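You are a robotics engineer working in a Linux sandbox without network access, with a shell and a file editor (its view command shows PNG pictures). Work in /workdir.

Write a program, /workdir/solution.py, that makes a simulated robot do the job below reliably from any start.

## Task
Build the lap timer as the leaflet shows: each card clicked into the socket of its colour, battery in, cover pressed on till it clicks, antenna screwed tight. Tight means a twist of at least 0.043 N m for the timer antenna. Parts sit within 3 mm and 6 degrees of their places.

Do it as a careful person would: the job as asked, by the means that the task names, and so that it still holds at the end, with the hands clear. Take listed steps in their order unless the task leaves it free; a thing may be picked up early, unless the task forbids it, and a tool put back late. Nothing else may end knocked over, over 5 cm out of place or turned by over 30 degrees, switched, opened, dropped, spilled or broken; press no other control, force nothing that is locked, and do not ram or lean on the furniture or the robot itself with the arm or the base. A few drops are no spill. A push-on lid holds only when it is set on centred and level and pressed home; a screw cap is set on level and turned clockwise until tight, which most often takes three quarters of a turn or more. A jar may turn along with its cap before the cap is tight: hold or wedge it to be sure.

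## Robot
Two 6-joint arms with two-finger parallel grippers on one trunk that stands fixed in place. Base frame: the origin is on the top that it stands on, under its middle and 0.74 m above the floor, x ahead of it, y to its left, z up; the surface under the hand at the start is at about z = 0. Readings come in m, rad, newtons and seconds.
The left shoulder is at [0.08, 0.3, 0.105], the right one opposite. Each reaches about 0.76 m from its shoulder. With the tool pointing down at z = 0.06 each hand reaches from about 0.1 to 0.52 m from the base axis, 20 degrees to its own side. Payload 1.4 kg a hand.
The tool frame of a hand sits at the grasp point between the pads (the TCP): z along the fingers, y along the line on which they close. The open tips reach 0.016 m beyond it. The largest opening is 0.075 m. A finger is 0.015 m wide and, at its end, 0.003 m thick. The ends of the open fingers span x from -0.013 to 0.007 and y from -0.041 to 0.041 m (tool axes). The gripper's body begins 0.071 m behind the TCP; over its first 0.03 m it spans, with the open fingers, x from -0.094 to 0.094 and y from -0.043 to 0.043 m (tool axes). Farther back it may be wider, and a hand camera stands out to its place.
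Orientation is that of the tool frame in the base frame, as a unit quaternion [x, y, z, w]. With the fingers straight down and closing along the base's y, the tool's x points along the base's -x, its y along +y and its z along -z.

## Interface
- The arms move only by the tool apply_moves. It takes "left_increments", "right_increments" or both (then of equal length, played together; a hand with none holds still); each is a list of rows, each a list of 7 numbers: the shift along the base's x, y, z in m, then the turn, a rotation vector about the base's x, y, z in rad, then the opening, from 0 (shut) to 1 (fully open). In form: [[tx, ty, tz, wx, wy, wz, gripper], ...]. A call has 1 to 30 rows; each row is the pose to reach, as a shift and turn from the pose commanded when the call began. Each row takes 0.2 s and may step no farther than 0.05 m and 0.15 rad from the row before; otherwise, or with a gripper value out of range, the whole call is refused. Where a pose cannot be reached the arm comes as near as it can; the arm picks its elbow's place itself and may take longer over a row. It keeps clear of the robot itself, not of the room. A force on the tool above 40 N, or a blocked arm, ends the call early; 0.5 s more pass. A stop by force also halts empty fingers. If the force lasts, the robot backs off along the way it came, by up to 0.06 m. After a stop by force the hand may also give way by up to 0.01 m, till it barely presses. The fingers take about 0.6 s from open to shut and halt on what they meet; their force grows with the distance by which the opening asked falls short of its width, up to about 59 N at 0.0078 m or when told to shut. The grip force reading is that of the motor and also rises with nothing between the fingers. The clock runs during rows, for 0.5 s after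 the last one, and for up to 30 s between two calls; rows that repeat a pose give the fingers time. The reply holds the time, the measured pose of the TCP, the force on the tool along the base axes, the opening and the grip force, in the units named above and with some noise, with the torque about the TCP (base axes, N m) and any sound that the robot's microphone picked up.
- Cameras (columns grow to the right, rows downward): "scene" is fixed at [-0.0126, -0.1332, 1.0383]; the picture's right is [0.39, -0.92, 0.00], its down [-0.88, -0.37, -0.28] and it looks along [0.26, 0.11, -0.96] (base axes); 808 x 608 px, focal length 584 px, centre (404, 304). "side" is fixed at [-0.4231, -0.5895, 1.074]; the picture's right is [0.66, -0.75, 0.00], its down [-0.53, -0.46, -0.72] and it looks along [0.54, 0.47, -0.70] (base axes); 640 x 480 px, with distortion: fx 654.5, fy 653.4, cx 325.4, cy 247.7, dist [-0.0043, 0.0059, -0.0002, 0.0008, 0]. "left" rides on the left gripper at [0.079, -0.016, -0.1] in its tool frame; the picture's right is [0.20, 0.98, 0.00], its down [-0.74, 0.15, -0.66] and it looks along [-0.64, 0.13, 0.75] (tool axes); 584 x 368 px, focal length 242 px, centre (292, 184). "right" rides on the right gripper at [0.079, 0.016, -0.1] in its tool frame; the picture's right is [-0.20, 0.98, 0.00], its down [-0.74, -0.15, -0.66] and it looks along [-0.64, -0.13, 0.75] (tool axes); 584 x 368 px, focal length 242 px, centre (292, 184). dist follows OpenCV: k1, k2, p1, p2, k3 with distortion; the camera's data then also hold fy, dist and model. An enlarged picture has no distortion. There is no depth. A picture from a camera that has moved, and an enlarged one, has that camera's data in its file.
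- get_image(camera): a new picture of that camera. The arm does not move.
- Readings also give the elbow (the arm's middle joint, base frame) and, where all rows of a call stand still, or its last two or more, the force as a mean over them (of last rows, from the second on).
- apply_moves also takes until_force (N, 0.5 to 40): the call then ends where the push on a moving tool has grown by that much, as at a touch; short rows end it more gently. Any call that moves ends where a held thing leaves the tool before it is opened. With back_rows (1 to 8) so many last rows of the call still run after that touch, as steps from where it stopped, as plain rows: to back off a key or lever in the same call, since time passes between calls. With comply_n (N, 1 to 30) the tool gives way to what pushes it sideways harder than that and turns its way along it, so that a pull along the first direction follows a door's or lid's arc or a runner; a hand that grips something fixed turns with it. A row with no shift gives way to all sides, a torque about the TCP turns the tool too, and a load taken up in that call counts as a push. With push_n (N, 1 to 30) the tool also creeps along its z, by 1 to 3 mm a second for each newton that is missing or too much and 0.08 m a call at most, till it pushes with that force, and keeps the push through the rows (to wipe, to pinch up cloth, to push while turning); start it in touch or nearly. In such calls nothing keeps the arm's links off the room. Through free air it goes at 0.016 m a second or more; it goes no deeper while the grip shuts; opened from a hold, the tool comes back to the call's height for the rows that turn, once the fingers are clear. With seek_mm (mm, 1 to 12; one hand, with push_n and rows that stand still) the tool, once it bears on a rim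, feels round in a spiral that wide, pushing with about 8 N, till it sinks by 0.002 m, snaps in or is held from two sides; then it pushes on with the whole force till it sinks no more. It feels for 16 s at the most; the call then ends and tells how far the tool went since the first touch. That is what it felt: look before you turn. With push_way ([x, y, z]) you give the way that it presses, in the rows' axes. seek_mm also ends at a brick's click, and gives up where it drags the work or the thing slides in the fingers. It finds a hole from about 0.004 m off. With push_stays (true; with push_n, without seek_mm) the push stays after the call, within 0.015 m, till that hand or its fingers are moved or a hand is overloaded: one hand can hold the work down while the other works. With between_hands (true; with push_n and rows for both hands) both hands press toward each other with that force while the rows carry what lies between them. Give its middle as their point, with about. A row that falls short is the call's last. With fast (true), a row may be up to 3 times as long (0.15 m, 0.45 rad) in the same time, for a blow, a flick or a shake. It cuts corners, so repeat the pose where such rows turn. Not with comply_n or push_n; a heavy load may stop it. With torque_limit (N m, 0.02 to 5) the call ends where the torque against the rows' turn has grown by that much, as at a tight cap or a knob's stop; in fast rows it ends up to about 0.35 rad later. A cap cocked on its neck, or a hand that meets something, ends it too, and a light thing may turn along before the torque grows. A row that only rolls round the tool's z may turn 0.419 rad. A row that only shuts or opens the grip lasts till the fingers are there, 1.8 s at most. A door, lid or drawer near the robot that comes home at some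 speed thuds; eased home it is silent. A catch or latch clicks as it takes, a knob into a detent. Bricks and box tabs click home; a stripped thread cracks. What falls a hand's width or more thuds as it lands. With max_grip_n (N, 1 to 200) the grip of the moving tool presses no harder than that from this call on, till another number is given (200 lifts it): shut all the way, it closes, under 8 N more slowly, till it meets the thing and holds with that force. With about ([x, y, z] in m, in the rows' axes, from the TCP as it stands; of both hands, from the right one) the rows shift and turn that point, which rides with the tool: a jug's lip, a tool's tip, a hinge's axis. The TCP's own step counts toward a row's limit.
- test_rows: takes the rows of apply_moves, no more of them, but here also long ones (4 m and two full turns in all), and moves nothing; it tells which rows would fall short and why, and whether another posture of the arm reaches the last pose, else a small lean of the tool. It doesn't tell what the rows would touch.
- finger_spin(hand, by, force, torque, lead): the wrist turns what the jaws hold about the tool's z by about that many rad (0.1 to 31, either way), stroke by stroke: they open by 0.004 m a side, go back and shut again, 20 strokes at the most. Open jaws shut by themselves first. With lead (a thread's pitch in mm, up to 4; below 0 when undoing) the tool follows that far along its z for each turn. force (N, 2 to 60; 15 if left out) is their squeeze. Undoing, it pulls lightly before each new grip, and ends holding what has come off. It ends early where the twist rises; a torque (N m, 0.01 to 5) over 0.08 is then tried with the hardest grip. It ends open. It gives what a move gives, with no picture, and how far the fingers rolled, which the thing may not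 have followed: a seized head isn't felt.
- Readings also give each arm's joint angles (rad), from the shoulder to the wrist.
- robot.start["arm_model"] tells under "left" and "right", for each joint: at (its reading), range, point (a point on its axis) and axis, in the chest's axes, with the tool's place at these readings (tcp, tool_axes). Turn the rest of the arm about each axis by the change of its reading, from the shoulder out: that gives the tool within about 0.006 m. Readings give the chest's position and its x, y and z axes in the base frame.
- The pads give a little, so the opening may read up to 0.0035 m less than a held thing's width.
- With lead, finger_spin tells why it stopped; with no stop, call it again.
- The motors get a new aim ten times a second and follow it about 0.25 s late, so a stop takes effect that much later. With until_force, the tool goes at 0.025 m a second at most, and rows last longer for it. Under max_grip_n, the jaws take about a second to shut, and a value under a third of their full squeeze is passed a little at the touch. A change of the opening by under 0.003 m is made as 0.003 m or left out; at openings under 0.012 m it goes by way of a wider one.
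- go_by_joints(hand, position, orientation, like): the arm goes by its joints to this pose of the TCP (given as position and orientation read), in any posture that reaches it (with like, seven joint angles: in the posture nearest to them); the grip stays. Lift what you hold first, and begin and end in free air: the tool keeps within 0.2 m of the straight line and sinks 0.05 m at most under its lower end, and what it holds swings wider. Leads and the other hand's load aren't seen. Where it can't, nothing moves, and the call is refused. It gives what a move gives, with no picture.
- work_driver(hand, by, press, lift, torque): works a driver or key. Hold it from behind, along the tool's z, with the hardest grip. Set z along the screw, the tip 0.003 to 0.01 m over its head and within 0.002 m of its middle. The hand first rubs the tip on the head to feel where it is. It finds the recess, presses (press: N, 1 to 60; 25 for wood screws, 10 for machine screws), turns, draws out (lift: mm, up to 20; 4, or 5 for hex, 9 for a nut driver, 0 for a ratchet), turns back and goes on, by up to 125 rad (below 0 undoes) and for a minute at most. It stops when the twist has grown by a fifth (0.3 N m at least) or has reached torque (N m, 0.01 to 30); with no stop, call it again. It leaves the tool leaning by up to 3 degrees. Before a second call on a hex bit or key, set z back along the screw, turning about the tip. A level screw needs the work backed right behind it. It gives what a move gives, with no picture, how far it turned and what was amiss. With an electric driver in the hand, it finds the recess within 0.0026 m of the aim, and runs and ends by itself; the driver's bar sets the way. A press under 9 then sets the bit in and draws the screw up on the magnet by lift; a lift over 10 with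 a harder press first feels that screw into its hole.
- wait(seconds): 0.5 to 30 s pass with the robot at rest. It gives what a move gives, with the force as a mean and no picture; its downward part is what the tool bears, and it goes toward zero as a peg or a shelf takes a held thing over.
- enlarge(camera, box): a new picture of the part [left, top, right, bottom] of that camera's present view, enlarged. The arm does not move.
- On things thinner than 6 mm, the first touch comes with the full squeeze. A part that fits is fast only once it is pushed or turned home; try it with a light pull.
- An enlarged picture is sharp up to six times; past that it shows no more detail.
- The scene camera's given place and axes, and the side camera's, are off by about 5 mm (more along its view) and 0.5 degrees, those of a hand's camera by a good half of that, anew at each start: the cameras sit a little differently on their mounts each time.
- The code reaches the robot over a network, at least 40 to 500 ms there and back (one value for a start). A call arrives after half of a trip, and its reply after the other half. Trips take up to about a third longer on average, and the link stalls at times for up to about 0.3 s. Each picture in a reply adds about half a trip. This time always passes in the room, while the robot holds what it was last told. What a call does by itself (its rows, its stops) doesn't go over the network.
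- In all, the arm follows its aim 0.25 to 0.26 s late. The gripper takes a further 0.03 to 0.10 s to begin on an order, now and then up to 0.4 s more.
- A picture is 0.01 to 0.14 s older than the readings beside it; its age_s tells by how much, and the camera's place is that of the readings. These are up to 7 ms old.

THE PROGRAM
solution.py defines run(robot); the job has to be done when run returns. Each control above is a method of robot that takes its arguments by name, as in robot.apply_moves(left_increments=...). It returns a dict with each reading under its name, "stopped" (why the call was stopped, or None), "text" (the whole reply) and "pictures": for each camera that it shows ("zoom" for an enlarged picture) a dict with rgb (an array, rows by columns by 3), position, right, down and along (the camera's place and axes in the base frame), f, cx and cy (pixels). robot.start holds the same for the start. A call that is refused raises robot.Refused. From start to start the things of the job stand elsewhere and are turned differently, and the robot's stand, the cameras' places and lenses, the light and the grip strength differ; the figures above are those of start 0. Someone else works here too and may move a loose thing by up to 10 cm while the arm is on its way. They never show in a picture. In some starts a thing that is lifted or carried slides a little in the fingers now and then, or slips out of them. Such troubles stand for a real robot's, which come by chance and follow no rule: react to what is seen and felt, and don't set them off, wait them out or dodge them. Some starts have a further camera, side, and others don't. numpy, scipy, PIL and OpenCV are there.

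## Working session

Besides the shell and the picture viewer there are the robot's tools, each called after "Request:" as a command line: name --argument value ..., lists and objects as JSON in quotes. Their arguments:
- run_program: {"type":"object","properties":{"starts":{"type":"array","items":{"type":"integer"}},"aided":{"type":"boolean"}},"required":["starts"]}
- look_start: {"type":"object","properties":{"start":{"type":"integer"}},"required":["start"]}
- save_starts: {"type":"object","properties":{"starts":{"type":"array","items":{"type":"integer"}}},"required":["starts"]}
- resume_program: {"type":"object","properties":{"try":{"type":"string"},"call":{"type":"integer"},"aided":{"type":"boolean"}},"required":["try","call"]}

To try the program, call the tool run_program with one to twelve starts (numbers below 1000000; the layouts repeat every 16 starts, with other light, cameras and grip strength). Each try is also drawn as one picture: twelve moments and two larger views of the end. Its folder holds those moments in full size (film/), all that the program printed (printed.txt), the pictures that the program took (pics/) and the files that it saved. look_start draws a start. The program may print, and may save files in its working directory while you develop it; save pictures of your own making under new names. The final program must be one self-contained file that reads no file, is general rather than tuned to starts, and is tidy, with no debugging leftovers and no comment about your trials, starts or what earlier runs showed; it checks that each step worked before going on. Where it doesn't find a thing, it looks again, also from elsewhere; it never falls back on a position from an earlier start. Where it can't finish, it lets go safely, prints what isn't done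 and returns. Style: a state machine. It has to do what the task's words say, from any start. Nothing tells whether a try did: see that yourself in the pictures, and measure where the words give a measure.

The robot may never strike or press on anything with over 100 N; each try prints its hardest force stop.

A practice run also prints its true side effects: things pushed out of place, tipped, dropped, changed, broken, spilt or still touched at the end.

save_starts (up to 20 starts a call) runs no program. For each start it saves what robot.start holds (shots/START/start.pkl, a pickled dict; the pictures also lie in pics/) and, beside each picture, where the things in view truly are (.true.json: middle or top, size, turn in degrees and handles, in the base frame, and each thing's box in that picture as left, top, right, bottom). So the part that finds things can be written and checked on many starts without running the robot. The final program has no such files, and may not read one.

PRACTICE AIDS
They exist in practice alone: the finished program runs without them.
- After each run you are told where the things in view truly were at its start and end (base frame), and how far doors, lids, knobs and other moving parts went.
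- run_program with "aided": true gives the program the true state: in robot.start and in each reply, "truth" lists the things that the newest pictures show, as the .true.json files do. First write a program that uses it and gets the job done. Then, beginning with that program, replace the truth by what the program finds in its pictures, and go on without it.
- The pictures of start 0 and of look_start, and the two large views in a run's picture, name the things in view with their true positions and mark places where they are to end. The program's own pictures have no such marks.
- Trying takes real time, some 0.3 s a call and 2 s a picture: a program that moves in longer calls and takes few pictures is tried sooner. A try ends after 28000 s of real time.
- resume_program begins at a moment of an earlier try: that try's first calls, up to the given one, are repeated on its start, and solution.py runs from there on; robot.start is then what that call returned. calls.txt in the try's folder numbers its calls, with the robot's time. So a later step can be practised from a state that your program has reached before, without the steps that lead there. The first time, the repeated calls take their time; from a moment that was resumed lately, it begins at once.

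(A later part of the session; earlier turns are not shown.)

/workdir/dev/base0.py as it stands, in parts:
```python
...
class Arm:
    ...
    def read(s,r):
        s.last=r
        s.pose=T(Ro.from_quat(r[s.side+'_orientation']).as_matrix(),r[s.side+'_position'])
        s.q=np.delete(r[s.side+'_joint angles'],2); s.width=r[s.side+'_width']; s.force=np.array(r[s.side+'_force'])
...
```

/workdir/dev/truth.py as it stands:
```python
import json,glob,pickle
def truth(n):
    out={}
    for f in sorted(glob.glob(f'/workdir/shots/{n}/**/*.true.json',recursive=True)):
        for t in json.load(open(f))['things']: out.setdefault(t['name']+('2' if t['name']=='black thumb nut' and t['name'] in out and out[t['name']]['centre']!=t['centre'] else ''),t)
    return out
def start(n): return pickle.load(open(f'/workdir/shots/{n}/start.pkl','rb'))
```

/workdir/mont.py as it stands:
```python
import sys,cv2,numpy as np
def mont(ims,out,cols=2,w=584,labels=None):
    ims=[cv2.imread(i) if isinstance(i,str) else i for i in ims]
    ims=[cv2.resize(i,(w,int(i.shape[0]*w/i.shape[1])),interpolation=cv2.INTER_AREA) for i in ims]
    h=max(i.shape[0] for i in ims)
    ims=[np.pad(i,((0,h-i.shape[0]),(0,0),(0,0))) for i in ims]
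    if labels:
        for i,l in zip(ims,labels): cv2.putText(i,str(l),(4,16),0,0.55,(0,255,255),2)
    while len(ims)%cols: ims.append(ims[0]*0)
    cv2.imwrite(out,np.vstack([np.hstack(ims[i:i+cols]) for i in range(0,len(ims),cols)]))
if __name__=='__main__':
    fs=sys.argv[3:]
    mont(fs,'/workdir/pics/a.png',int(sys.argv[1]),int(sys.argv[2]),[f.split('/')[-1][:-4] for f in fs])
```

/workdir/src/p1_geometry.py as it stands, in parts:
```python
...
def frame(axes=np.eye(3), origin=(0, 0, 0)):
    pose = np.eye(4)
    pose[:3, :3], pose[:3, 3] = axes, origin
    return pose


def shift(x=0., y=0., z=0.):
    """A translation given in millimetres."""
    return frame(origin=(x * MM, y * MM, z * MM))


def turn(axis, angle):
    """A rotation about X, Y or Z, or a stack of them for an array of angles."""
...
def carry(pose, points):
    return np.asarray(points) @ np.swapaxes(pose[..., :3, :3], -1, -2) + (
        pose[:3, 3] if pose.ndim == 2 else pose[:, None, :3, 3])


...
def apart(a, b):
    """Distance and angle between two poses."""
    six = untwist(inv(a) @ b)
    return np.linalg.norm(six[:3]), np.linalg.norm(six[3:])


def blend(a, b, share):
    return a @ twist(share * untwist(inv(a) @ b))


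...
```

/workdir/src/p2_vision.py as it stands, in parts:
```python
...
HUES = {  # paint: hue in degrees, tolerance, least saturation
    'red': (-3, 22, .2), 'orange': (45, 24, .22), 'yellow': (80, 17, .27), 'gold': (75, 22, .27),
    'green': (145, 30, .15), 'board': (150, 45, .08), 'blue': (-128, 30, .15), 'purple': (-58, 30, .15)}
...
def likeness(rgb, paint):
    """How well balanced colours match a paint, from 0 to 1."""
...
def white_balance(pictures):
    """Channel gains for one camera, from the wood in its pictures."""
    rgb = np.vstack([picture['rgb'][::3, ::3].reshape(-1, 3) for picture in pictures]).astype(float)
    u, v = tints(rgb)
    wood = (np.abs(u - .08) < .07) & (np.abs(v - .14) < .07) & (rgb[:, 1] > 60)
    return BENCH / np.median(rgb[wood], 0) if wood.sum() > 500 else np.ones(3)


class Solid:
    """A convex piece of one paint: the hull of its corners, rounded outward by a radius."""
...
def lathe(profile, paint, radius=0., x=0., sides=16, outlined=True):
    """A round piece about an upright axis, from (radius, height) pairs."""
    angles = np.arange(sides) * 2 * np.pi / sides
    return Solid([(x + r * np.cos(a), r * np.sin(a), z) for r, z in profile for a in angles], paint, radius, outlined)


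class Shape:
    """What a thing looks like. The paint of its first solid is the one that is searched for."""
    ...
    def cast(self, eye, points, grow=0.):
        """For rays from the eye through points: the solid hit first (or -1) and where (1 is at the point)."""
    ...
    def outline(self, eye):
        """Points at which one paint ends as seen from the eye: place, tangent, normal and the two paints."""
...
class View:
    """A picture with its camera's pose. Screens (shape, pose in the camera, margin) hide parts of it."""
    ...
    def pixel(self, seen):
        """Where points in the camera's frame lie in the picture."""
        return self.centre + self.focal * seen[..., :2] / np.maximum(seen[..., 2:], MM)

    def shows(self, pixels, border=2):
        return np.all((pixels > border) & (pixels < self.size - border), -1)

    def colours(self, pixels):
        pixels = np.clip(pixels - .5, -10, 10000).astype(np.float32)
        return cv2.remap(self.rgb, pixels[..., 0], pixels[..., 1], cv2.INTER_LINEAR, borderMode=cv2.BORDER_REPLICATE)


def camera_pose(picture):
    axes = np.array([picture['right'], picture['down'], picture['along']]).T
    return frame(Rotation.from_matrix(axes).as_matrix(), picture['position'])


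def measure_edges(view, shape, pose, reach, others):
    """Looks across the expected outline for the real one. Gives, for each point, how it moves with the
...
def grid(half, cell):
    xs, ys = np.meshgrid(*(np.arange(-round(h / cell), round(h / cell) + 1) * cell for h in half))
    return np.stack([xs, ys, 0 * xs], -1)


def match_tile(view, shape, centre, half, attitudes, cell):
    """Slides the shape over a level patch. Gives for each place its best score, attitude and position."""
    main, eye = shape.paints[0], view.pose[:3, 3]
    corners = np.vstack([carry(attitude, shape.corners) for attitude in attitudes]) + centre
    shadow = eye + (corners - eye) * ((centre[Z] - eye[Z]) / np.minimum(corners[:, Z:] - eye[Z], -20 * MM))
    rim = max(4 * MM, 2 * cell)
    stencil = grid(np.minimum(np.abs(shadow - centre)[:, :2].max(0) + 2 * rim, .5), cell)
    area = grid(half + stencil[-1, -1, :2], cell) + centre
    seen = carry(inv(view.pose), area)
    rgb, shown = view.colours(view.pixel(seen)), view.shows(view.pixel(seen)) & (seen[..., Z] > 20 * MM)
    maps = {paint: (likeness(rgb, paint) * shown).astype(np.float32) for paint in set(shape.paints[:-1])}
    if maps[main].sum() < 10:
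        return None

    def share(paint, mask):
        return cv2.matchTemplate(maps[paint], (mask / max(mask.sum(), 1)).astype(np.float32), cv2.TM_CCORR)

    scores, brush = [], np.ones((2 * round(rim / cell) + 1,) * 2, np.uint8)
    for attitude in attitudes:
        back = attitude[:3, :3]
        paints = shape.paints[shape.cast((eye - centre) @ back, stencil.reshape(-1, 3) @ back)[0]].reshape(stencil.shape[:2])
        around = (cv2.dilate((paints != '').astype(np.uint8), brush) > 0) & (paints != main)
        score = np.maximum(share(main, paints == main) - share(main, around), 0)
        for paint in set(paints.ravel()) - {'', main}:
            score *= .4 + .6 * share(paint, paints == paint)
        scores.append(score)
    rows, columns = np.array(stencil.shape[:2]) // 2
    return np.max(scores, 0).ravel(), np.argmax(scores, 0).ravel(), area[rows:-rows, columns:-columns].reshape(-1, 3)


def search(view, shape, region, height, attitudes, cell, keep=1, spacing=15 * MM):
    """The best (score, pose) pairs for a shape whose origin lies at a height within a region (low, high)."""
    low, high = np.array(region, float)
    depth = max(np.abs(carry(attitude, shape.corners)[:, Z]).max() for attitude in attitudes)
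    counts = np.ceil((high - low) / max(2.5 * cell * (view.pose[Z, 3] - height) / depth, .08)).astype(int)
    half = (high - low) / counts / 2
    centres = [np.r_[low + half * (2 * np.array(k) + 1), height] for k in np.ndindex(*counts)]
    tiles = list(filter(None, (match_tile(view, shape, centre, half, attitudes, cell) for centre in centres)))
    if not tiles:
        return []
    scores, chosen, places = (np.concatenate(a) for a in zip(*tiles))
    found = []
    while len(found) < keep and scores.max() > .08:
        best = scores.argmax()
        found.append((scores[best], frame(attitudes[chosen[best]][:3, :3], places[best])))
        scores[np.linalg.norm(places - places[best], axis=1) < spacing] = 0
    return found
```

View /workdir/pics/a.png

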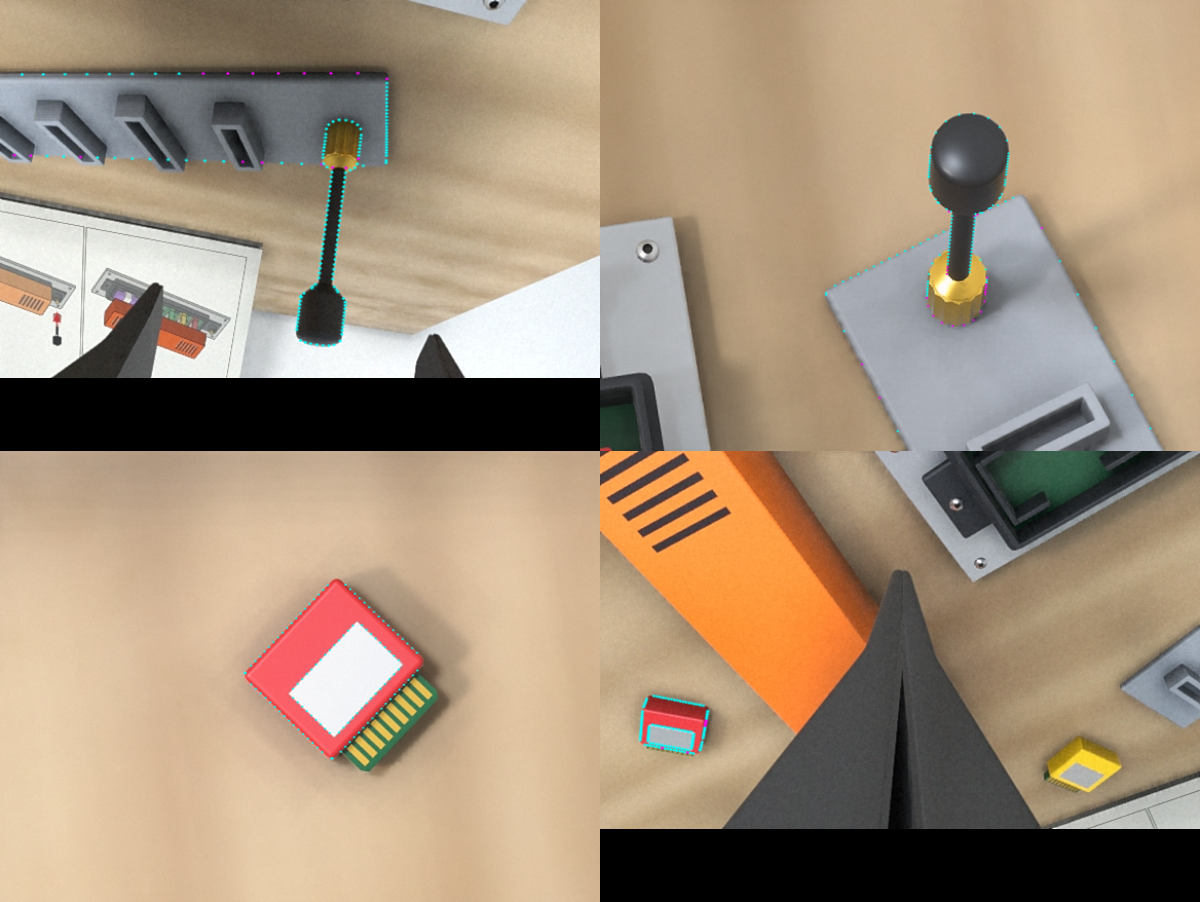

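```bash
cd /workdir/src; cat > p3_things.py <<'E'
# ------------------------------------------------------------------------------------------ things

CARD_COLOURS = ('red', 'yellow', 'green', 'blue', 'white')
SOCKET_TOP = 20.6
STUD_X = -109.5


def socket_x(colour):
    return -66.8 + 26 * CARD_COLOURS.index(colour)


def half_width(colour):
    return 18.5 if colour == 'white' else 15


def walls(x, y, z, thickness, paint, radius):
    """Four walls round the opening x by y."""
    long = (x[0] - thickness, x[1] + thickness)
    return [box(*spans, z, paint, radius) for spans in (
        (long, (y, y + thickness)), (long, (-y, -y - thickness)),
        ((x[0], long[0]), (-y, y)), ((x[1], long[1]), (-y, y)))]


def timer_shape():
    """The fixed base. Its x runs from the antenna's stud to the battery bay."""
    solids = [box((-130.4, 130.4), (-37.8, 37.8), (0, 4), 'grey', .3),
              box((-84.8, 103.1), (-22.1, 22.1), (4, 11), 'board', outlined=False),
              box((-121.8, -89.6), (-15.8, 15.8), (4, 7.3), 'black', .5),
              box((107.8, 121.8), (-15.8, 15.8), (4, 7.3), 'black', .5),
              lathe([(7.7, 7.8), (7.7, 17.4)], 'black', .5, STUD_X),
              lathe([(5, 17.9), (5, 21)], 'gold', x=STUD_X, outlined=False),
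              lathe([(3, 21), (3, 26)], 'gold', x=STUD_X, outlined=False)]
    solids += walls((-84.8, 103.1), 22.1, (4, 16.5), 4.8, 'black', .8)
    solids += walls((-84.8, 103.1), 22.1, (11, SOCKET_TOP), 1.7, 'black', .3)
    for colour in CARD_COLOURS:
        x, y = socket_x(colour), half_width(colour) + .1
        solids.append(box((x - 5.1, x + 5.1), (-y, y), (11, SOCKET_TOP), colour, .5))
    for end, inward in ((52.2, 1), (99.1, -1)):
        solids.append(box((end, end - 2 * inward), (-14.6, 14.6), (11, 19.7), 'black', .2))
        solids += [box((end, end + 12 * inward), (12.6 * s, 14.6 * s), (11, 19.7), 'black', .2) for s in (1, -1)]
    return Shape(solids)


def rig_shape():
    """The thrust rig of the next job: a yellow guard over a dark plate."""
    ring = [(66 * np.cos(a), 66 * np.sin(a)) for a in np.arange(17) * np.pi / 8]
    bars = [Solid([(x * k, y * k, z) for x, y in pair for k in (.94, 1.05) for z in (2, 8)], 'yellow', outlined=False)
            for pair in zip(ring, ring[1:])]
    return Shape(bars + [box((-72, 72), (-104, 104), (-100, -94), 'black', outlined=False)])


def yaws(step, span=360):
    return [turn(Z, angle * DEG) for angle in np.arange(0, span, step)]


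class Thing:
    """Something on the bench. Blocks are boxes (x, y, z spans) that the hands must keep out of; it rests
    in one of the attitudes with its origin at the height."""

    def __init__(self, name, shape, blocks, attitudes, height, cell):
        self.name, self.shape, self.attitudes = name, shape, attitudes
        self.blocks, self.height, self.cell = np.array(blocks, float) * MM, height * MM, cell * MM
        self.size = 2 * np.linalg.norm(shape.corners, axis=1).max()
        self.pose = None


class Part(Thing):
    """A thing to be fitted. Seat is its final pose on the timer, twin the turn that leaves it looking the same."""

    def __init__(self, *thing, seat, twin):
        super().__init__(*thing)
        self.seat, self.twin, self.fitted = seat, twin, False
        self.low, self.high = self.blocks[:, :, 0].min(0), self.blocks[:, :, 1].max(0)


def make_card(colour):
    """The card's x points to its connector and its z out of a labelled face."""
    y, label = half_width(colour), 'black' if colour == 'white' else 'grey'
    shape = Shape([box((-13.5, 13.5), (-y, y), (-5.5, 5.5), colour, 1.3),
                   box((-3.5, 10.4), (4 - y, y - 4), (5.3, 5.7), label),
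                   box((-3.5, 10.4), (4 - y, y - 4), (-5.3, -5.7), label),
                   box((13.5, 20.9), (3 - y, y - 3), (-2, 2), 'green' if colour != 'green' else 'gold', outlined=False)])
    blocks = [((-13.5, 13.5), (-y, y), (-5.5, 5.5)), ((13.5, 20.9), (3 - y, y - 3), (-2, 2))]
    return Part(f'{colour} card', shape, blocks, yaws(15), 5.5, 1.5,
                seat=shift(socket_x(colour), 0, SOCKET_TOP + 13.5) @ turn(Y, 90 * DEG), twin=turn(X, np.pi))


def make_battery():
    shape = Shape([box((-23, 23), (-12, 12), (-11, 11), 'purple', 2),
                   box((-7, 7), (-12.2, 12.2), (-11.2, 11.2), 'white', 0)])
    return Part('battery', shape, [((-23, 23), (-12, 12), (-11, 11))], yaws(15, 180), 11, 2,
                seat=shift(75.65, 0, 22), twin=turn(Z, np.pi))


def make_cover():
    vents = [box((x - 1.5, x + 1.5), (-16, 16), (18.3, 18.7), 'black') for k in range(6) for x in (51.5 + 7 * k, -51.5 - 7 * k)]
    shape = Shape([box((-99, 99), (-27, 27), (-18.5, 18.5), 'orange', 1)] + vents)
    return Part('cover', shape, [((-99, 99), (-27, 27), (-18.5, 18.5))], yaws(4, 180), 18.5, 3,
                seat=shift(9.1, 0, 16.5 + 18.5), twin=turn(Z, np.pi))


def make_antenna():
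    shape = Shape([lathe([(2.55, 19), (8.3, 25)], 'black'), lathe([(5.8, 24.5), (5.8, 38.5)], 'black', 2.5),
                   lathe([(2.55, -26), (2.55, 19)], 'black'),
                   lathe([(6.2, -40.5), (6.2, -28.5)], 'gold', .5), lathe([(6, -28), (3, -25)], 'gold')])
    return Part('antenna', shape, [((-8.3, 8.3), (-8.3, 8.3), (-41, 41))], [np.eye(4)], 45, 1.5,
                seat=shift(STUD_X, 0, 21 + 41), twin=turn(Z, np.pi))


def make_timer():
    blocks = [((-130.4, 130.4), (-37.8, 37.8), (0, 4)), ((-122, 122), (-15.8, 15.8), (4, 7.3)),
              ((-89.6, 107.8), (-26.9, 26.9), (4, SOCKET_TOP)), ((STUD_X - 8.2, STUD_X + 8.2), (-8.2, 8.2), (4, 26))]
    return Thing('timer', timer_shape(), blocks, yaws(4), 0, 3)


def make_holder():
    blocks = [((-112, 112), (-26, 26), (0, 4)), ((-100, 100), (-19, 19), (4, 13))]
    return Thing('holder', Shape([box((-112.3, 112.3), (-25.7, 25.7), (0, 4), 'grey', .5)]), blocks, yaws(4, 180), 0, 3)


def make_rig():
    blocks = [((-74, 74), (-106, 106), (-100, -70)), ((-70, 70), (-94, 94), (-70, 24))]
    return Thing('thrust rig', rig_shape(), blocks, [np.eye(4)], 100, 3)


def make_leaflet():
    """A sheet that leans back from its foot. Its block stands steeper than it does."""
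    lean = turn(Y, 20 * DEG)
    sheet = Solid([(x + k, y, z) for x, z in ((0, 0), (50, 110)) for y in (-210, 210) for k in (0, 2)], 'grey', outlined=False)
    return Thing('leaflet', Shape([Solid(sheet.corners / MM @ lean[:3, :3], 'grey', outlined=False)]),
                 [((0, 200), (-215, 215), (0, 290))], [turn(Z, a * DEG) @ lean for a in range(-12, 13, 3)], 0, 5)


def finger_solids(width):
    """Both fingers in the tool frame, for an opening in metres."""
    levels = [(14.7, -5.3, 7.5, 0, 3), (-10, -24.3, 8.3, 0, 6.4), (-40, -53, 9.2, 2.5, 17.5), (-68, -88, 11, 4, 30)]
    solids = []
    for side in (1, -1):
        rings = [[(x, side * (width / 2 / MM + y), z) for x, y in ((back, inner), (front, inner), (front - 1, outer), (back / 2, outer))]
                 for z, back, front, inner, outer in levels]
        solids += [Solid(rings[k] + rings[k + 1], 'black', outlined=k < 2) for k in range(3)]
    return solids


def hand_shape(width):
    return Shape(finger_solids(width) + [box((-90, 8), (-55, 55), (-200, -68), 'black', outlined=False)])


E
cat > /workdir/dev/load.py <<'E'
import sys,pickle,time; sys.path.append('/workdir')
from mont import mont
import glob
for f in sorted(glob.glob('/workdir/src/p*.py')): exec(compile(open(f).read(),f,'exec'))
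np.set_printoptions(precision=4,suppress=True,linewidth=200)
def draw(view,shape,pose,im=None,others=()):
    if im is None: im=np.clip(view.rgb,0,255).astype(np.uint8)[...,::-1].copy()
    placed=inv(view.pose)@pose; pts=shape.outline(inv(placed)[:3,3])[0]; seen=carry(placed,pts)
    keep=view.shows(view.pixel(seen),4)&(seen[:,Z]>20*MM)
    for screen,place,margin in view.screens+[(s,inv(view.pose)@p,.5*MM) for s,p in others]:
        keep&=screen.cast(inv(place)[:3,3],carry(inv(place),seen),margin)[1]>1
    e=measure_edges(view,shape,pose,1*MM,others)
    if e is None: return im
    for u,o,k,s in zip(view.pixel(seen[keep]),*e[1:]):
        cv2.circle(im,tuple(int(a) for a in (u-.5)*16),12,(255,255,0) if k>.15 and abs(o)<max(1.2,.35*MM*s) else (255,0,255),-1,cv2.LINE_AA,4)
    return im
E
cd ../dev; cat > s1.py <<'E'
from load import *
from truth import *
things={'timer':make_timer(),'holder':make_holder(),'guard':make_rig(),'leaflet':make_leaflet(),'battery':make_battery(),'cover':make_cover(),'antenna':make_antenna(),**{c:make_card(c) for c in CARD_COLOURS}}
REG=((-0.03,-0.5),(0.55,0.56))
for n in map(int,sys.argv[1:]):
    r=start(n); p=r['pictures']['scene']; v=View(p,white_balance([p]),camera_pose(p)); tr=truth(n); line=f'{n}:'; t0=time.time()
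    for k,t in things.items():
        f=search(v,t.shape,((0.3,-0.7),(0.7,0.5)) if k=='leaflet' else REG,t.height,t.attitudes,t.cell,keep=4,spacing=0.3 if k=='leaflet' else 0.02)
        want=[x for name,x in tr.items() if k in name and 'broken' not in name and k!='timer']
        if k=='timer': line+=f' timer {f[0][0]:.2f}/{f[1][0]:.2f} {f[0][1][:2,3].round(2)}'; continue
        for w in want:
            c=np.array(w['centre'][:2])-([0.097,0] if k=='leaflet' else 0)
            dist=[np.linalg.norm(P[:2,3]-c) for s,P in f]
            i=int(np.argmin(dist)) if dist else 0
            if k=='leaflet': line+=f' lf{i} {f[i][0]:.2f}{((f[i][1][:2,3]-c)*1000).round()}'
            else: line+=f' {k[:3]} '+(f'{i}:{f[i][0]:.2f}' if dist and dist[i]<0.025 else 'MISS')+(f'({f[int(i==0)][0]:.2f})' if len(f)>1 else '')
    print(line,f'{time.time()-t0:.0f}s',flush=True)
E
python3 s1.py 0 1 2 3 4 5 6 7 > s1a.txt & python3 s1.py 8 9 10 11 12 13 14 15 > s1b.txt; wait; cat s1a.txt s1b.txt
```

```text
Traceback (most recent call last):
  File "/workdir/dev/s1.py", line 10, in <module>
    if k=='timer': line+=f' timer {f[0][0]:.2f}/{f[1][0]:.2f} {f[0][1][:2,3].round(2)}'; continue
                                                 ~^^^
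IndexError: list index out of range
Traceback (most recent call last):
  File "/workdir/dev/s1.py", line 10, in <module>
    if k=='timer': line+=f' timer {f[0][0]:.2f}/{f[1][0]:.2f} {f[0][1][:2,3].round(2)}'; continue
                                                 ~^^^
IndexError: list index out of range
```

```bash
cd /workdir/dev; sed -i 's|{f\[0\]\[0\]:.2f}/{f\[1\]\[0\]:.2f} {f\[0\]\[1\]\[:2,3\].round(2)}|{[(round(float(s),2),*P[:2,3].round(2).tolist(),round(np.arctan2(P[1,0],P[0,0])/DEG)) for s,P in f[:2]]}|' s1.py; export OMP_NUM_THREADS=1; python3 s1.py 0 1 2 3 4 5 6 7 > s1a.txt & python3 s1.py 8 9 10 11 12 13 14 15 > s1b.txt; wait; cat s1a.txt s1b.txt
```

```text
Still running in the background as job /tmp/bash_jobs.1000/f95e4725e490 (pid 2448).
```

```bash
cd /workdir/dev; cat s1a.txt s1b.txt; ps aux | grep s1.py | head -3
```

```text
0: timer [(0.21, 0.29, 0.14, -92)] hol 0:0.72(0.62) gua MISS lf0 0.39[-11.  -4.] lf1 0.30[43. 29.] bat 0:0.73(0.30) cov 2:0.17(0.21) ant 2:0.33(0.42) red 0:0.22(0.11) yel 1:0.19(0.19) gre 0:0.32(0.18) blu 1:0.25(0.25) whi MISS(0.39) 59s
1: timer [(0.22, 0.19, 0.14, -92)] hol 0:0.78(0.67) gua 0:0.26(0.10) lf3 0.22[ -5. 105.] lf0 0.44[-5. -5.] bat 0:0.80(0.21) cov 0:0.26(0.21) ant MISS(0.56) red 0:0.26(0.10) yel 0:0.20(0.19) gre 0:0.46(0.19) blu 0:0.27(0.24) whi MISS(0.41) 49s
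2: timer [(0.11, 0.2, 0.25, -92)] hol 0:0.64(0.57) gua 0:0.27(0.12) lf2 0.41[173.  52.] lf1 0.42[  1. -29.] bat 0:0.69(0.18) cov MISS(0.22) ant MISS(0.58) red 0:0.28(0.14) yel 0:0.22(0.19) gre 0:0.32(0.21) blu 0:0.25(0.23) whi MISS(0.40) 73s
3: timer [] hol 1:0.44(0.45) gua 0:0.37(0.10) lf1 0.48[106. -65.] lf0 0.58[136. -55.] bat 0:0.72(0.22) cov 0:0.14(0.14) ant 0:0.82(0.60) red 0:0.26(0.16) yel 0:0.16(0.13) gre 0:0.23(0.12) blu 0:0.17(0.10) whi MISS(0.32) 47s
4: timer [(0.28, 0.29, 0.14, -88)] hol 0:0.78(0.69) gua MISS lf1 0.44[-12.  -8.] lf3 0.28[-165.   15.] bat 0:0.74(0.28) cov 1:0.21(0.24) ant 2:0.28(0.52) red 0:0.24(0.09) yel 0:0.20(0.20) gre 0:0.37(0.20) blu 0:0.25(0.22) whi MISS(0.46) 52s
5: timer [(0.25, 0.19, 0.14, -88)] hol 0:0.78(0.66) gua 0:0.18 lf1 0.31[-32.  78.] lf0 0.46[-12.  -1.] bat 0:0.80(0.20) cov 2:0.19(0.23) ant 1:0.38(0.43) red 0:0.27(0.09) yel 1:0.22(0.24) gre 0:0.32(0.24) blu 0:0.26(0.26) whi MISS(0.40) 66s
6: timer [(0.2, 0.3, 0.13, -88)] hol 0:0.68(0.59) gua 0:0.12(0.09) lf1 0.32[98. 48.] lf0 0.41[ 9. -9.] bat 0:0.82(0.27) cov 0:0.22(0.21) ant 1:0.29(0.44) red 0:0.22(0.10) yel 1:0.16(0.17) gre 0:0.35(0.19) blu 1:0.23(0.24) whi MISS(0.33) 73s
7: timer [(0.23, 0.26, 0.29, -92)] hol 0:0.65(0.61) gua 0:0.27 lf2 0.31[188.  87.] lf0 0.43[70.  0.] bat 0:0.81(0.36) cov 3:0.15(0.19) ant MISS(0.70) red 0:0.26(0.10) yel 0:0.20(0.17) gre 0:0.36(0.19) blu 0:0.26(0.26) whi MISS(0.30) 74s
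8: timer [(0.34, 0.24, 0.18, -88)] hol 3:0.61(0.73) gua 0:0.22 lf3 0.22[63. -5.] lf0 0.38[ -7. -32.] bat 2:0.26(0.74) cov 3:0.16(0.18) ant 2:0.37(0.62) red 0:0.25(0.10) yel 0:0.21(0.16) gre 0:0.40(0.19) blu 0:0.25(0.24) whi MISS(0.39) 40s
9: timer [(0.28, 0.19, 0.15, -92)] hol 0:0.75(0.62) gua 0:0.21(0.11) lf1 0.33[-22.  80.] lf0 0.47[-3.  8.] bat 0:0.66(0.18) cov 0:0.26(0.21) ant 2:0.40(0.63) red 0:0.26(0.09) yel 0:0.23(0.23) gre 0:0.32(0.23) blu 1:0.23(0.25) whi MISS(0.38) 96s
10: timer [(0.24, 0.19, 0.14, -92)] hol 0:0.76(0.65) gua MISS lf2 0.17[-62. 271.] lf0 0.43[-10.  -4.] bat 0:0.81(0.21) cov 0:0.27(0.23) ant 1:0.44(0.46) red 0:0.27(0.10) yel 0:0.23(0.17) gre 0:0.47(0.20) blu 0:0.29(0.27) whi MISS(0.40) 100s
11: timer [(0.26, 0.2, 0.14, -92)] hol 0:0.76(0.66) gua 0:0.17(0.09) lf3 0.17[-27. 257.] lf0 0.43[-2.  4.] bat 0:0.86(0.27) cov 0:0.23(0.21) ant 3:0.38(0.56) red 0:0.24(0.10) yel 1:0.20(0.20) gre 0:0.37(0.21) blu 0:0.25(0.25) whi MISS(0.36) 75s
12: timer [(0.17, 0.29, 0.14, -88)] hol 0:0.78(0.68) gua 0:0.13 lf2 0.29[-148.   -3.] lf3 0.28[-192.  -41.] bat 0:0.76(0.21) cov 1:0.23(0.23) ant MISS(0.33) red 0:0.23(0.09) yel 1:0.16(0.19) gre 0:0.35(0.18) blu 0:0.24(0.23) whi MISS(0.38) 74s
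13: timer [(0.23, 0.29, 0.14, -92)] hol 0:0.68(0.59) gua MISS lf0 0.41[ -0. -10.] lf2 0.27[78. 34.] bat 0:0.83(0.19) cov 3:0.20(0.25) ant 0:0.31(0.29) red 0:0.24(0.09) yel 0:0.18(0.18) gre 0:0.32(0.18) blu 1:0.22(0.27) whi MISS(0.34) 75s
14: timer [] hol 0:0.47(0.43) gua 0:0.32(0.13) lf0 0.34[63. 48.] lf1 0.34[ 53. -91.] bat 0:0.82(0.20) cov 2:0.15(0.17) ant MISS(0.55) red 0:0.26(0.10) yel 0:0.18(0.13) gre 0:0.33(0.10) blu 1:0.27(0.28) whi MISS(0.31) 74s
agent     2578  0.0  0.0   4320  2648 ?        S    12:14   0:00 grep s1.py
```

```bash
pkill -f s1.py; cd /workdir/src; python3 - <<'E'
s=open('p2_vision.py').read()
a=s.index('def match_tile'); b=s.index('def search')
s=s[:a]+'''def match_tile(view, shape, centre, half, attitudes, cell):
    """Slides the shape over a level patch. Gives for each place its best score, attitude and position."""
    eye = view.pose[:3, 3] - centre

    def shadow(points):
        return (eye + (points - eye) * eye[Z] / np.maximum(eye[Z] - points[:, Z:], 20 * MM))[:, :2]

    rim = max(round(6 * MM / cell), 3)
    extent = np.max([np.abs(shadow(carry(attitude, shape.corners))).max(0) for attitude in attitudes], 0)
    columns, rows = (np.minimum(extent, .4) / cell).astype(int) + rim + 2
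    area = grid(half + cell * np.array([columns, rows]), cell) + centre
    seen = carry(inv(view.pose), area)
    rgb, shown = view.colours(view.pixel(seen)), view.shows(view.pixel(seen)) & (seen[..., Z] > 20 * MM)
    paints = list(dict.fromkeys(shape.paints[:-1]))
    maps = [(likeness(rgb, paint) * shown).astype(np.float32) for paint in paints + ['wood']]
    if maps[0].sum() < 10:
        return None

    def share(evidence, mask):
        return cv2.matchTemplate(evidence, (mask / max(mask.sum(), 1)).astype(np.float32), cv2.TM_CCORR)

    scores = []
    for attitude in attitudes:
        stencil = np.zeros((2 * rows + 1, 2 * columns + 1), np.uint8)
        for solid in sorted(shape.solids, key=lambda solid: attitude[Z, :3] @ solid.corners.mean(0)):
            hull = cv2.convexHull((16 * (shadow(carry(attitude, solid.corners)) / cell + (columns, rows))).astype(np.int32))
            cv2.fillConvexPoly(stencil, hull, 1 + paints.index(solid.paint), shift=4)
        around = cv2.dilate(stencil, np.ones((2 * rim + 1,) * 2)).astype(bool) & ~cv2.dilate(stencil, None).astype(bool)
        score = share(maps[0], stencil == 1) * (1 - share(maps[0], around)) * (.2 + .8 * share(maps[-1], around))
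        others = [k for k in range(1, len(paints)) if np.any(stencil == k + 1)]
        if others:
            score *= .3 + .7 * np.mean([share(maps[k], stencil == k + 1) for k in others], 0)
        scores.append(score)
    return np.max(scores, 0).ravel(), np.argmax(scores, 0).ravel(), area[rows:-rows, columns:-columns].reshape(-1, 3)


'''+s[b:]
s=s.replace("'red': (-3, 22, .2), 'orange': (45, 24, .22),","'wood': (57, 18, .11), 'red': (-3, 22, .2), 'orange': (45, 24, .28),")
s=s.replace("max(2.5 * cell * (view.pose[Z, 3] - height) / depth, .08)","max(3 * cell * (view.pose[Z, 3] - height) / depth, .1)").replace("scores.max() > .08","scores.max() > .04")
open('p2_vision.py','w').write(s)
s=open('p3_things.py').read()
s=s.replace("blocks, yaws(15), 5.5, 1.5,","blocks, yaws(15), 5.5, 2,").replace("yaws(15, 180), 11, 2,","yaws(15, 180), 11, 2.5,").replace("yaws(4, 180), 18.5, 3,","yaws(5, 180), 18.5, 4,")
s=s.replace("blocks, yaws(4), 0, 3)","blocks, yaws(5, 180), 0, 5)").replace("blocks, yaws(4, 180), 0, 3)","blocks, yaws(5, 180), 0, 5)").replace("[np.eye(4)], 100, 3)","[np.eye(4)], 100, 4)").replace("range(-12, 13, 3)], 0, 5)","range(-12, 13, 3)], 0, 8)")
open('p3_things.py','w').write(s)
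E
cd ../dev; sed -i "s/spacing=0.3 if k=='leaflet' else 0.02/spacing=0.3 if k=='leaflet' else t.size*.4/; s/t0=time.time()/t0=time.time(); TT=[]/; s/        want=/        TT.append(round(time.time()-t0,1)); want=/; s/^    print(line/    if n==0: print(TT)\n    print(line/" s1.py; export OMP_NUM_THREADS=1; timeout 400 python3 s1.py 0 1 2 3 4  > s1a.txt & timeout 400 python3 s1.py 8 9 10 11 14 > s1b.txt; wait; cat s1a.txt s1b.txt
```

```text
[0.6, 0.8, 1.1, 1.4, 1.5, 1.8, 2.2, 2.8, 3.4, 3.9, 4.5, 5.0]
0: timer [(0.34, 0.29, 0.14, 90), (0.14, 0.39, 0.18, 90)] hol 0:0.88(0.47) gua 0:0.05 lf0 0.31[ -3. -18.] lf1 0.26[-199.   24.] bat 0:0.54(0.19) cov MISS(0.29) ant 1:0.20(0.35) red 0:0.40(0.12) yel 0:0.38(0.17) gre 0:0.35(0.13) blu 0:0.29(0.12) whi 0:0.28(0.24) 5s
1: timer [(0.35, 0.19, 0.14, 90), (0.16, 0.34, 0.16, 85)] hol 0:0.84(0.48) gua 0:0.20(0.04) lf1 0.19[-59. 188.] lf0 0.33[  5. -22.] bat 0:0.66(0.15) cov 0:0.26(0.15) ant MISS(0.28) red 0:0.43(0.14) yel 0:0.42(0.17) gre 0:0.54(0.16) blu 0:0.37(0.15) whi 0:0.28(0.24) 4s
2: timer [(0.18, 0.2, 0.23, 90), (0.14, 0.06, 0.34, 90)] hol 0:0.73(0.49) gua 0:0.20 lf1 0.22[ 13. 124.] lf0 0.31[  8. -53.] bat 0:0.47(0.16) cov MISS(0.23) ant MISS(0.31) red 0:0.43(0.11) yel 0:0.26(0.17) gre 0:0.28(0.16) blu 0:0.32(0.10) whi MISS(0.21) 5s
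3: timer [(0.16, 0.25, 0.29, 90), (0.13, 0.54, -0.19, 0)] hol 1:0.39(0.41) gua 0:0.43 lf2 0.23[123.  64.] lf1 0.23[131. -70.] bat 0:0.47(0.18) cov 0:0.27(0.15) ant MISS(0.56) red 0:0.40(0.13) yel 0:0.31(0.18) gre 0:0.19(0.14) blu 0:0.17(0.09) whi 0:0.29(0.18) 5s
4: timer [(0.31, 0.29, 0.15, 90), (0.12, 0.15, -0.36, 175)] hol 0:0.84(0.48) gua MISS lf0 0.31[ -2. -17.] lf2 0.15[ 49. 148.] bat 0:0.59(0.18) cov 0:0.27(0.16) ant 3:0.12(0.34) red 0:0.40(0.10) yel 0:0.40(0.14) gre 0:0.51(0.16) blu 0:0.38(0.10) whi 0:0.44(0.23) 5s
8: timer [(0.37, 0.24, 0.18, 90), (0.15, 0.36, 0.19, 90)] hol 0:0.89(0.46) gua 0:0.11 lf1 0.18[ 19. 106.] lf0 0.28[ 11. -32.] bat 0:0.61(0.20) cov 0:0.28(0.17) ant 1:0.30(0.34) red 2:0.12(0.40) yel 0:0.42(0.15) gre 0:0.49(0.15) blu 0:0.33(0.12) whi 0:0.40(0.25) 5s
9: timer [(0.29, 0.2, 0.15, 90), (0.14, 0.32, 0.2, 90)] hol 0:0.89(0.50) gua 0:0.13 lf1 0.21[-19. 120.] lf0 0.35[7. 7.] bat 0:0.54(0.13) cov 0:0.26(0.15) ant 2:0.20(0.40) red 0:0.46(0.13) yel 0:0.43(0.17) gre 0:0.42(0.15) blu 0:0.39(0.13) whi 2:0.19(0.22) 5s
10: timer [(0.36, 0.19, 0.14, 90), (0.15, 0.32, 0.16, 80)] hol 0:0.79(0.53) gua MISS lf2 0.17[-131.  288.] lf0 0.38[ -3. -13.] bat 0:0.72(0.16) cov 0:0.28(0.17) ant 0:0.29(0.15) red 0:0.43(0.10) yel 0:0.46(0.16) gre 0:0.57(0.16) blu 0:0.46(0.11) whi 0:0.24(0.24) 5s
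11: timer [(0.33, 0.2, 0.15, 90), (0.14, 0.2, -0.01, 90)] hol 0:0.83(0.50) gua 0:0.10 lf1 0.17[  5. 280.] lf0 0.33[ 5. 14.] bat 0:0.64(0.16) cov 0:0.26(0.16) ant 3:0.22(0.29) red 0:0.39(0.14) yel 0:0.44(0.13) gre 0:0.48(0.16) blu 0:0.37(0.10) whi 0:0.39(0.22) 5s
14: timer [(0.22, 0.3, 0.24, 90), (0.15, 0.3, 0.13, 90)] hol 0:0.37(0.36) gua 0:0.37 lf1 0.20[81. 76.] lf0 0.32[-153.   18.] bat 0:0.66(0.15) cov 0:0.28(0.25) ant MISS(0.30) red 0:0.35(0.12) yel 0:0.30(0.18) gre 0:0.48(0.12) blu 0:0.32(0.13) whi 0:0.33(0.20) 5s
```

```bash
cd /workdir/src; cat > p4_arms.py <<'E'
# -------------------------------------------------------------------------------------------- arms

LIMITS = np.array([(-2.583, 3.019), (-1.536, 2.059), (.035, 3.054), (-1.536, 1.536), (.035, 3.107), (-2.059, 2.059)])
STICTION = np.array([4, 10, 9, 4, 6, 6]) * 1e-3  # how far each joint trails its aim, rad
REST = np.array([-.8, -.6, 1.9, 1.2, 1.57, 0])
FULL_OPENING = 75 * MM
TIPS = 16  # mm from the tool's origin to the fingertips
ROBOT_BLOCKS = np.array([((-52, 52), (-52, 52), (0, 60)), ((-25, 25), (-25, 25), (0, 900))]
                        + [((20, 100), (y - 100, y + 100), (0, 20)) for y in (300, -300)]
                        + [((20, 100), (y - 40, y + 40), (0, 140)) for y in (300, -300)]) * MM


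class Trouble(Exception):
    """A step did not work out."""


def hand_balls(width, sign):
    """Balls (x, y, z, radius) that fill the hand, in the tool frame."""
    balls = [(x, y * max(25, width / 2 / MM + 8), -86, 22) for x in (-75, -45, -15) for y in (-1, 0, 1)]
    balls += [(-44, 0, -125, 38), (-44, 0, -170, 38),
              (92, -16 * sign, -106, 22), (55, -10 * sign, -130, 12), (15, -5 * sign, -155, 12)]
    for z in (14.5, 9, 3, -4, -12, -22, -34, -50):
        back, front, thick = (np.interp(z, (-68, -40, -10, 14.5), edge)
                              for edge in ((-88, -53, -24.3, -6), (11, 9.2, 8.3, 7.5), (28, 17, 6.4, 3)))
        balls += [(x, side * (width / MM + thick) / 2, z, thick / 2) for side in (1, -1)
                  for x in np.linspace(back + thick / 2, front - thick / 2, 4)]
    return np.array(balls) * MM


def surface(thing):
    """Points all over a thing's blocks, in its own frame."""
    return np.array([point for spans in thing.blocks for point in itertools.product(
        *(np.linspace(*span, 2 + int(np.ptp(span) / (20 * MM))) for span in spans))])


def gap_to_blocks(points, things):
    """How far each point is from the nearest of the things and from the robot's stand."""
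    gaps = np.full(points.shape[:-1], np.inf)
    for pose, blocks in [(np.eye(4), ROBOT_BLOCKS)] + [(thing.pose, thing.blocks) for thing in things]:
        local = carry(inv(pose), points)
        for block in blocks:
            outside = np.abs(local - block.mean(1)) - np.ptp(block, axis=1) / 2
            gaps = np.minimum(gaps, np.linalg.norm(np.maximum(outside, 0), axis=-1) + np.minimum(outside.max(-1), 0))
    return gaps


class Arm:
    """One arm. Joint angles are in terms of its readings; poses are true ones, through the calibration."""

    def __init__(self, robot, side, things):
        self.robot, self.side, self.things = robot, side, things
        self.sign = 1 if side == 'left' else -1
        self.other = None
        self.offsets = np.zeros(6)
        self.held, self.in_hand, self.held_width = None, None, 0
        self.read(robot.start)
        self.mount = inv(self.forward(self.joints)) @ camera_pose(robot.start['pictures'][side])
        self.aim, self.opening, self.adrift = self.joints, FULL_OPENING, True

    # Kinematics

    def links(self, q):
        q = np.moveaxis(q, -1, 0)
        upper = shift(60, 300 * self.sign, 105) @ turn(Z, -self.sign * q[0]) @ shift(20) @ turn(Y, q[1])
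        fore = upper @ shift(z=264) @ turn(Y, q[2])
        wrist = fore @ shift(-60, 0, 245) @ turn(Y, q[3])
        cuff = wrist @ shift(z=73.9) @ turn(X, -self.sign * (q[4] - np.pi / 2))
        return fore, wrist, cuff @ turn(Z, -self.sign * q[5]) @ shift(44, 0, 166.3)

    def forward(self, q):
        return self.links(q)[-1]

    def inverse(self, pose):
        cuff = pose[:3, 3] - pose[:3, :3] @ (44 * MM, 0, 166.3 * MM) - (.06, .3 * self.sign, .105)
        swing = np.arctan2(cuff[Y], cuff[X])
        axes = turn(Z, -swing) @ pose
        pitch, yaw = np.arctan2(axes[X, Z], axes[Z, Z]) % (2 * np.pi), np.arcsin(np.clip(-axes[Y, Z], -1, 1))
        axes = turn(X, -yaw) @ turn(Y, -pitch) @ axes
        out, up = np.hypot(*cuff[:2]) - .02 - .0739 * np.sin(pitch), cuff[Z] - .0739 * np.cos(pitch)
        upper, fore = .264, np.hypot(.06, .245)
        cosine = (out ** 2 + up ** 2 - upper ** 2 - fore ** 2) / (2 * upper * fore)
        bend = np.arccos(np.clip(cosine, -1, 1))
        shoulder = np.arctan2(out, up) - np.arctan2(fore * np.sin(bend), upper + fore * np.cos(bend))
        elbow = bend + np.arctan2(.06, .245) if cosine < .97 else np.nan
        return np.array([-self.sign * swing, shoulder, elbow, pitch - shoulder - elbow,
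                         np.pi / 2 - self.sign * yaw, -self.sign * np.arctan2(axes[Y, X], axes[X, X])])

    def solve(self, poses, spare=.05):
        """Joint angles for true poses, or None if one is out of reach."""
        found = []
        for pose in poses:
            found.append(self.inverse(pose) - self.offsets)
            if not self.spare(found[-1]) >= spare:
                return None
        return np.array(found)

    @staticmethod
    def spare(q):
        return np.minimum(q - LIMITS[:, 0], LIMITS[:, 1] - q).min()

    @property
    def tool(self):
        return self.forward(self.joints + self.offsets)

    # Keeping clear

    def balls(self, qs, opening=None):
        """Centres, for each posture, and radii of balls that fill the arm and what it holds."""
        fore, wrist, tool = self.links(np.atleast_2d(qs) + self.offsets)
        hand = hand_balls(opening or max(self.opening, self.width), self.sign)
        load = carry(self.in_hand, surface(self.held)) if self.held else np.zeros((0, 3))
        centres = [carry(tool, np.vstack([hand[:, :3], load])), carry(wrist, [(0, 0, 0), (0, 0, .074)]),
                   carry(fore, [(0, 0, 0)] + [(-.06, 0, z) for z in (.04, .09, .14, .19)])]
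        return np.concatenate(centres, 1), np.r_[hand[:, 3], np.zeros(len(load)), np.full(7, .042)]

    def clearance(self, qs, opening=None, ignore=(), alone=False):
        """The least gap over some postures. The bench counts as lying a little deeper than it does."""
        centres, radii = self.balls(qs, opening)
        things = [thing for thing in self.things
                  if thing.pose is not None and thing not in (self.held, self.other.held, *ignore)]
        gaps = np.minimum(gap_to_blocks(centres, things), centres[..., Z] + 4 * MM)
        if not alone:
            gaps = np.minimum(gaps, self.other.gap_to(centres, self.other.joints))
        return (gaps - radii).min()

    def gap_to(self, points, q):
        centres, radii = self.balls(q)
        squares = np.sum(points ** 2, -1)[..., None] - 2 * points @ centres[0].T + np.sum(centres[0] ** 2, -1)
        return (np.sqrt(np.maximum(squares, 0)) - radii).min(-1)

    def spaced(self, way, step, angle=.12):
        """Postures along a chain of them, at most a step and an angle of the tool apart."""
        postures = []
        for a, b in zip(way, way[1:]):
            shares = np.linspace(0, 1, 25)
            tools = self.forward(a + shares[:, None] * (b - a))
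            lengths = np.linalg.norm(np.diff(tools[:, :3, 3], axis=0), axis=1) / step
            angles = np.linalg.norm(np.diff(tools[:, :3, :3], axis=0), axis=(1, 2)) / np.sqrt(2) / angle
            effort = np.r_[0, np.cumsum(np.max([lengths, angles, np.full(24, np.abs(b - a).max() / 24 / .15)], 0) + 1e-6)]
            marks = np.linspace(0, effort[-1], int(effort[-1]) + 2)[1:]
            postures += list(a + np.interp(marks, effort, shares)[:, None] * (b - a))
        return np.array(postures)

    def route(self, goal):
        """A chain of postures to the goal that keeps clear of everything known."""
        start, rng = self.joints, np.random.default_rng(0)
        need = min(18 * MM, self.clearance(start) - MM, self.clearance(goal) - MM)
        if self.clearance(goal) < MM:
            raise Trouble(f'the {self.side} hand has no room where it should go')
        for attempt in range(600):
            shares = [[]] + [[.5], [.05], [.95], [.1, .9], [.3, .7]] * 120
            spread = .05 + attempt / 900
            bias = np.array([0, -1, 0, 0, 0, 0]) * spread
            stops = [np.clip(start + share * (goal - start) + bias + rng.normal(0, spread, 6) * (.7, .6, .6, .6, .4, .4),
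                             LIMITS[:, 0] + .05, LIMITS[:, 1] - .05) for share in shares[attempt]]
            way = [start, *stops, goal]
            if all(self.clearance(self.spaced(way, *fineness)) >= need for fineness in ((.06, .5), (.01, .1))):
                return way
        raise Trouble(f'no free way for the {self.side} hand')

    # Moving

    def read(self, reply):
        self.reply = reply
        pose = frame(Rotation.from_quat(reply[f'{self.side}_orientation']).as_matrix(), reply[f'{self.side}_position'])
        self.joints, self.width = self.inverse(pose), reply[f'{self.side}_width']

    def take(self, reply, freely=True):
        """Takes in a reply. Unless the arm ran freely, its aim is no longer known exactly."""
        self.read(reply)
        if not freely or reply['stopped']:
            self.aim, self.adrift = self.joints, True
        if self.held and self.opening == 0 and self.width < min(self.held_width - 5 * MM, self.held_width / 2):
            part, self.held = self.held, None
            raise Trouble(f'the {part.name} slipped from the {self.side} hand')

    def play(self, qs, **options):
        """Runs through postures as rows. Tells why it stopped early, if it did."""
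        for first in range(0, len(qs), 30):
            origin, batch = self.forward(self.aim), np.array(qs[first:first + 30])
            rows = [[*(pose[:3, 3] - origin[:3, 3]).tolist(),
                     *Rotation.from_matrix(pose[:3, :3] @ origin[:3, :3].T).as_rotvec().tolist(),
                     float(min(self.opening / FULL_OPENING, 1))] for pose in self.forward(batch)]
            reply = self.robot.apply_moves(**{f'{self.side}_increments': rows}, **options)
            self.aim = batch[-1]
            self.take(reply, freely='push_n' not in options)
            if reply['stopped']:
                return reply['stopped']
        return None

    def grip(self, opening, **options):
        self.opening = opening
        self.play([self.aim] * (7 if opening == 0 else 2), **options)

    def jump(self, q):
        """Goes straight by the joints, which also makes the aim known again."""
        pose = self.forward(q)
        self.take(self.robot.go_by_joints(hand=self.side, position=pose[:3, 3].tolist(), like=np.insert(q, 2, 0).tolist(),
                                          orientation=Rotation.from_matrix(pose[:3, :3]).as_quat().tolist()))
        self.aim, self.adrift = q, False

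    def travel(self, goal):
        """Goes to a posture through free air."""
        for _ in range(2):
            if self.adrift:
                self.jump(np.clip(self.joints, LIMITS[:, 0] + .02, LIMITS[:, 1] - .02))
            stopped = self.play(self.spaced([self.aim] + self.route(goal)[1:], .025 if self.held else .04))
            if stopped:
                raise Trouble(f'the {self.side} arm was stopped: {stopped}')
            if np.abs(self.joints - goal).max() < .05:
                return
            self.adrift = True
        raise Trouble(f'the {self.side} arm did not get where it should')

    def rest(self):
        if np.abs(self.joints - REST).max() > .05:
            self.travel(REST)

    def line(self, target, step):
        start = self.tool
        distance, angle = apart(start, target)
        count = int(max(distance / step, angle / .08)) + 1
        qs = self.solve([blend(start, target, k / count) for k in range(1, count + 1)], spare=.005)
        if qs is None:
            raise Trouble(f'the {self.side} hand cannot reach')
        return qs

    def glide(self, target, step=8 * MM, **options):
        """Goes straight to a pose, each joint's aim running ahead by what its friction holds back."""
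        qs = self.line(target, step)
        way, lead = qs[-1] - self.joints, self.aim - self.joints
        wanted = np.where(lead * np.sign(way) > .6 * STICTION, np.clip(lead, -2 * STICTION, 2 * STICTION),
                          .8 * STICTION * np.sign(way))
        qs = np.where(np.abs(way) > .0015, qs + wanted, qs - way + .3 * np.clip(lead, -STICTION, STICTION))
        return self.play(list(self.spaced([self.aim, qs[0]], .04)) + list(qs[1:]), **options)

    def settle(self, target, tolerance=MM, point=np.eye(4), step=8 * MM):
        """Glides until the readings put a point of the tool within the tolerance."""
        for _ in range(10):
            distance, angle = apart(self.tool @ point, target @ point)
            if distance < tolerance and angle < tolerance / (60 * MM):
                return
            stopped = self.glide(target, step)
            if stopped:
                raise Trouble(f'the {self.side} hand was stopped: {stopped}')
            tolerance *= 1.05


class Camera:
    """A fixed camera, or the one on an arm."""

    def __init__(self, robot, name, arm=None):
        self.robot, self.name, self.arm = robot, name, arm
        self.sample = robot.start['pictures'][name]
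        self.gains = white_balance([self.sample])
        self.correction = np.eye(4)

    @property
    def pose(self):
        return self.arm.tool @ self.arm.mount if self.arm else self.correction @ camera_pose(self.sample)

    def look(self, points=None):
        """A view of all that the camera sees, or one enlarged on some points."""
        size = np.array(self.sample['rgb'].shape[1::-1])
        middle, half = size / 2, size / 2
        if points is not None:
            seen = carry(inv(self.pose), points)
            pixels = self.sample['f'] * seen[:, :2] / np.maximum(seen[:, 2:], 10 * MM) + (self.sample['cx'], self.sample['cy'])
            low, high = np.clip([pixels.min(0), pixels.max(0)], 0, size)
            half = size / 2 * max(((high - low) / size).max(), 1 / 6)
            middle = np.clip((low + high) / 2, half, size - half)
        reply = self.robot.enlarge(camera=self.name, box=[int(round(k)) for k in (*(middle - half), *(middle + half))])
        screens = []
        if self.arm:
            self.arm.read(reply)
            screens = [(hand_shape(arm.width), inv(self.pose) @ arm.tool, margin * MM)
                       for arm, margin in ((self.arm, 1), (self.arm.other, 3))]
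        return View(reply['pictures']['zoom'], self.gains, self.pose, screens)


E
cd ../dev; cat > c1.py <<'E'
from load import *
from truth import *
class R: pass
err=[]
for n in range(0,56,3):
    r=R(); r.start=start(n)
    for s in ('left','right'):
        a=Arm(r,s,[]); err.append(np.r_[a.joints-np.delete(r.start[s+'_joint angles'],2),r.start['chest position']])
print(np.abs(err).max(0),np.ptp(err,axis=0)[6:])
a.other=Arm(r,'left',[]); a.other.other=a
q1=a.joints+[0,-.14,0,.02,0,0]
for q in np.r_[a.spaced([a.joints,q1,REST],.04)]: c,rad=a.balls(q); print(a.forward(q)[:3,3],(c[0,:,2]-rad).min().round(3),(c[0,:,0]+rad).max().round(3))
d=pickle.load(open('../runs/009_start7/data.pkl','rb'))
v=View(d[26]['pic'],1,camera_pose(d[26]['pic'])); im=d[26]['pic']['rgb'][...,::-1].copy()
for arm,e in ((a,d[25]),(a.other,d[24])):
    arm.opening=arm.width=0.03; c,rad=arm.balls(e['q']); s=carry(inv(v.pose),c[0])
    for u,k,z in zip(v.pixel(s),rad,s[:,2]): cv2.circle(im,tuple(u.astype(int).tolist()),int(k*v.focal[0]/z),(0,255,255) if arm is a else (255,255,0),1)
cv2.imwrite('../pics/a.png',im)
E
python3 c1.py
```

```text
[0.0013 0.0024 0.0032 0.0032 0.0026 0.0025 0.0002 0.0001 0.1052] [0.0004 0.0002 0.0003]
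[ 0.3927 -0.2965  0.1433] 0.127 0.487
[ 0.3868 -0.2966  0.1654] 0.149 0.476
[ 0.3729 -0.3249  0.1798] 0.163 0.46
[ 0.3559 -0.3506  0.1924] 0.175 0.44
[ 0.3362 -0.3733  0.203 ] 0.186 0.417
[ 0.3147 -0.3928  0.2118] 0.194 0.392
[ 0.2918 -0.409   0.2186] 0.201 0.366
[ 0.2683 -0.4219  0.2235] 0.206 0.338
[ 0.2447 -0.4316  0.2266] 0.209 0.311
[ 0.2214 -0.4386  0.2279] 0.211 0.285
[ 0.1991 -0.443   0.2275] 0.211 0.26
```

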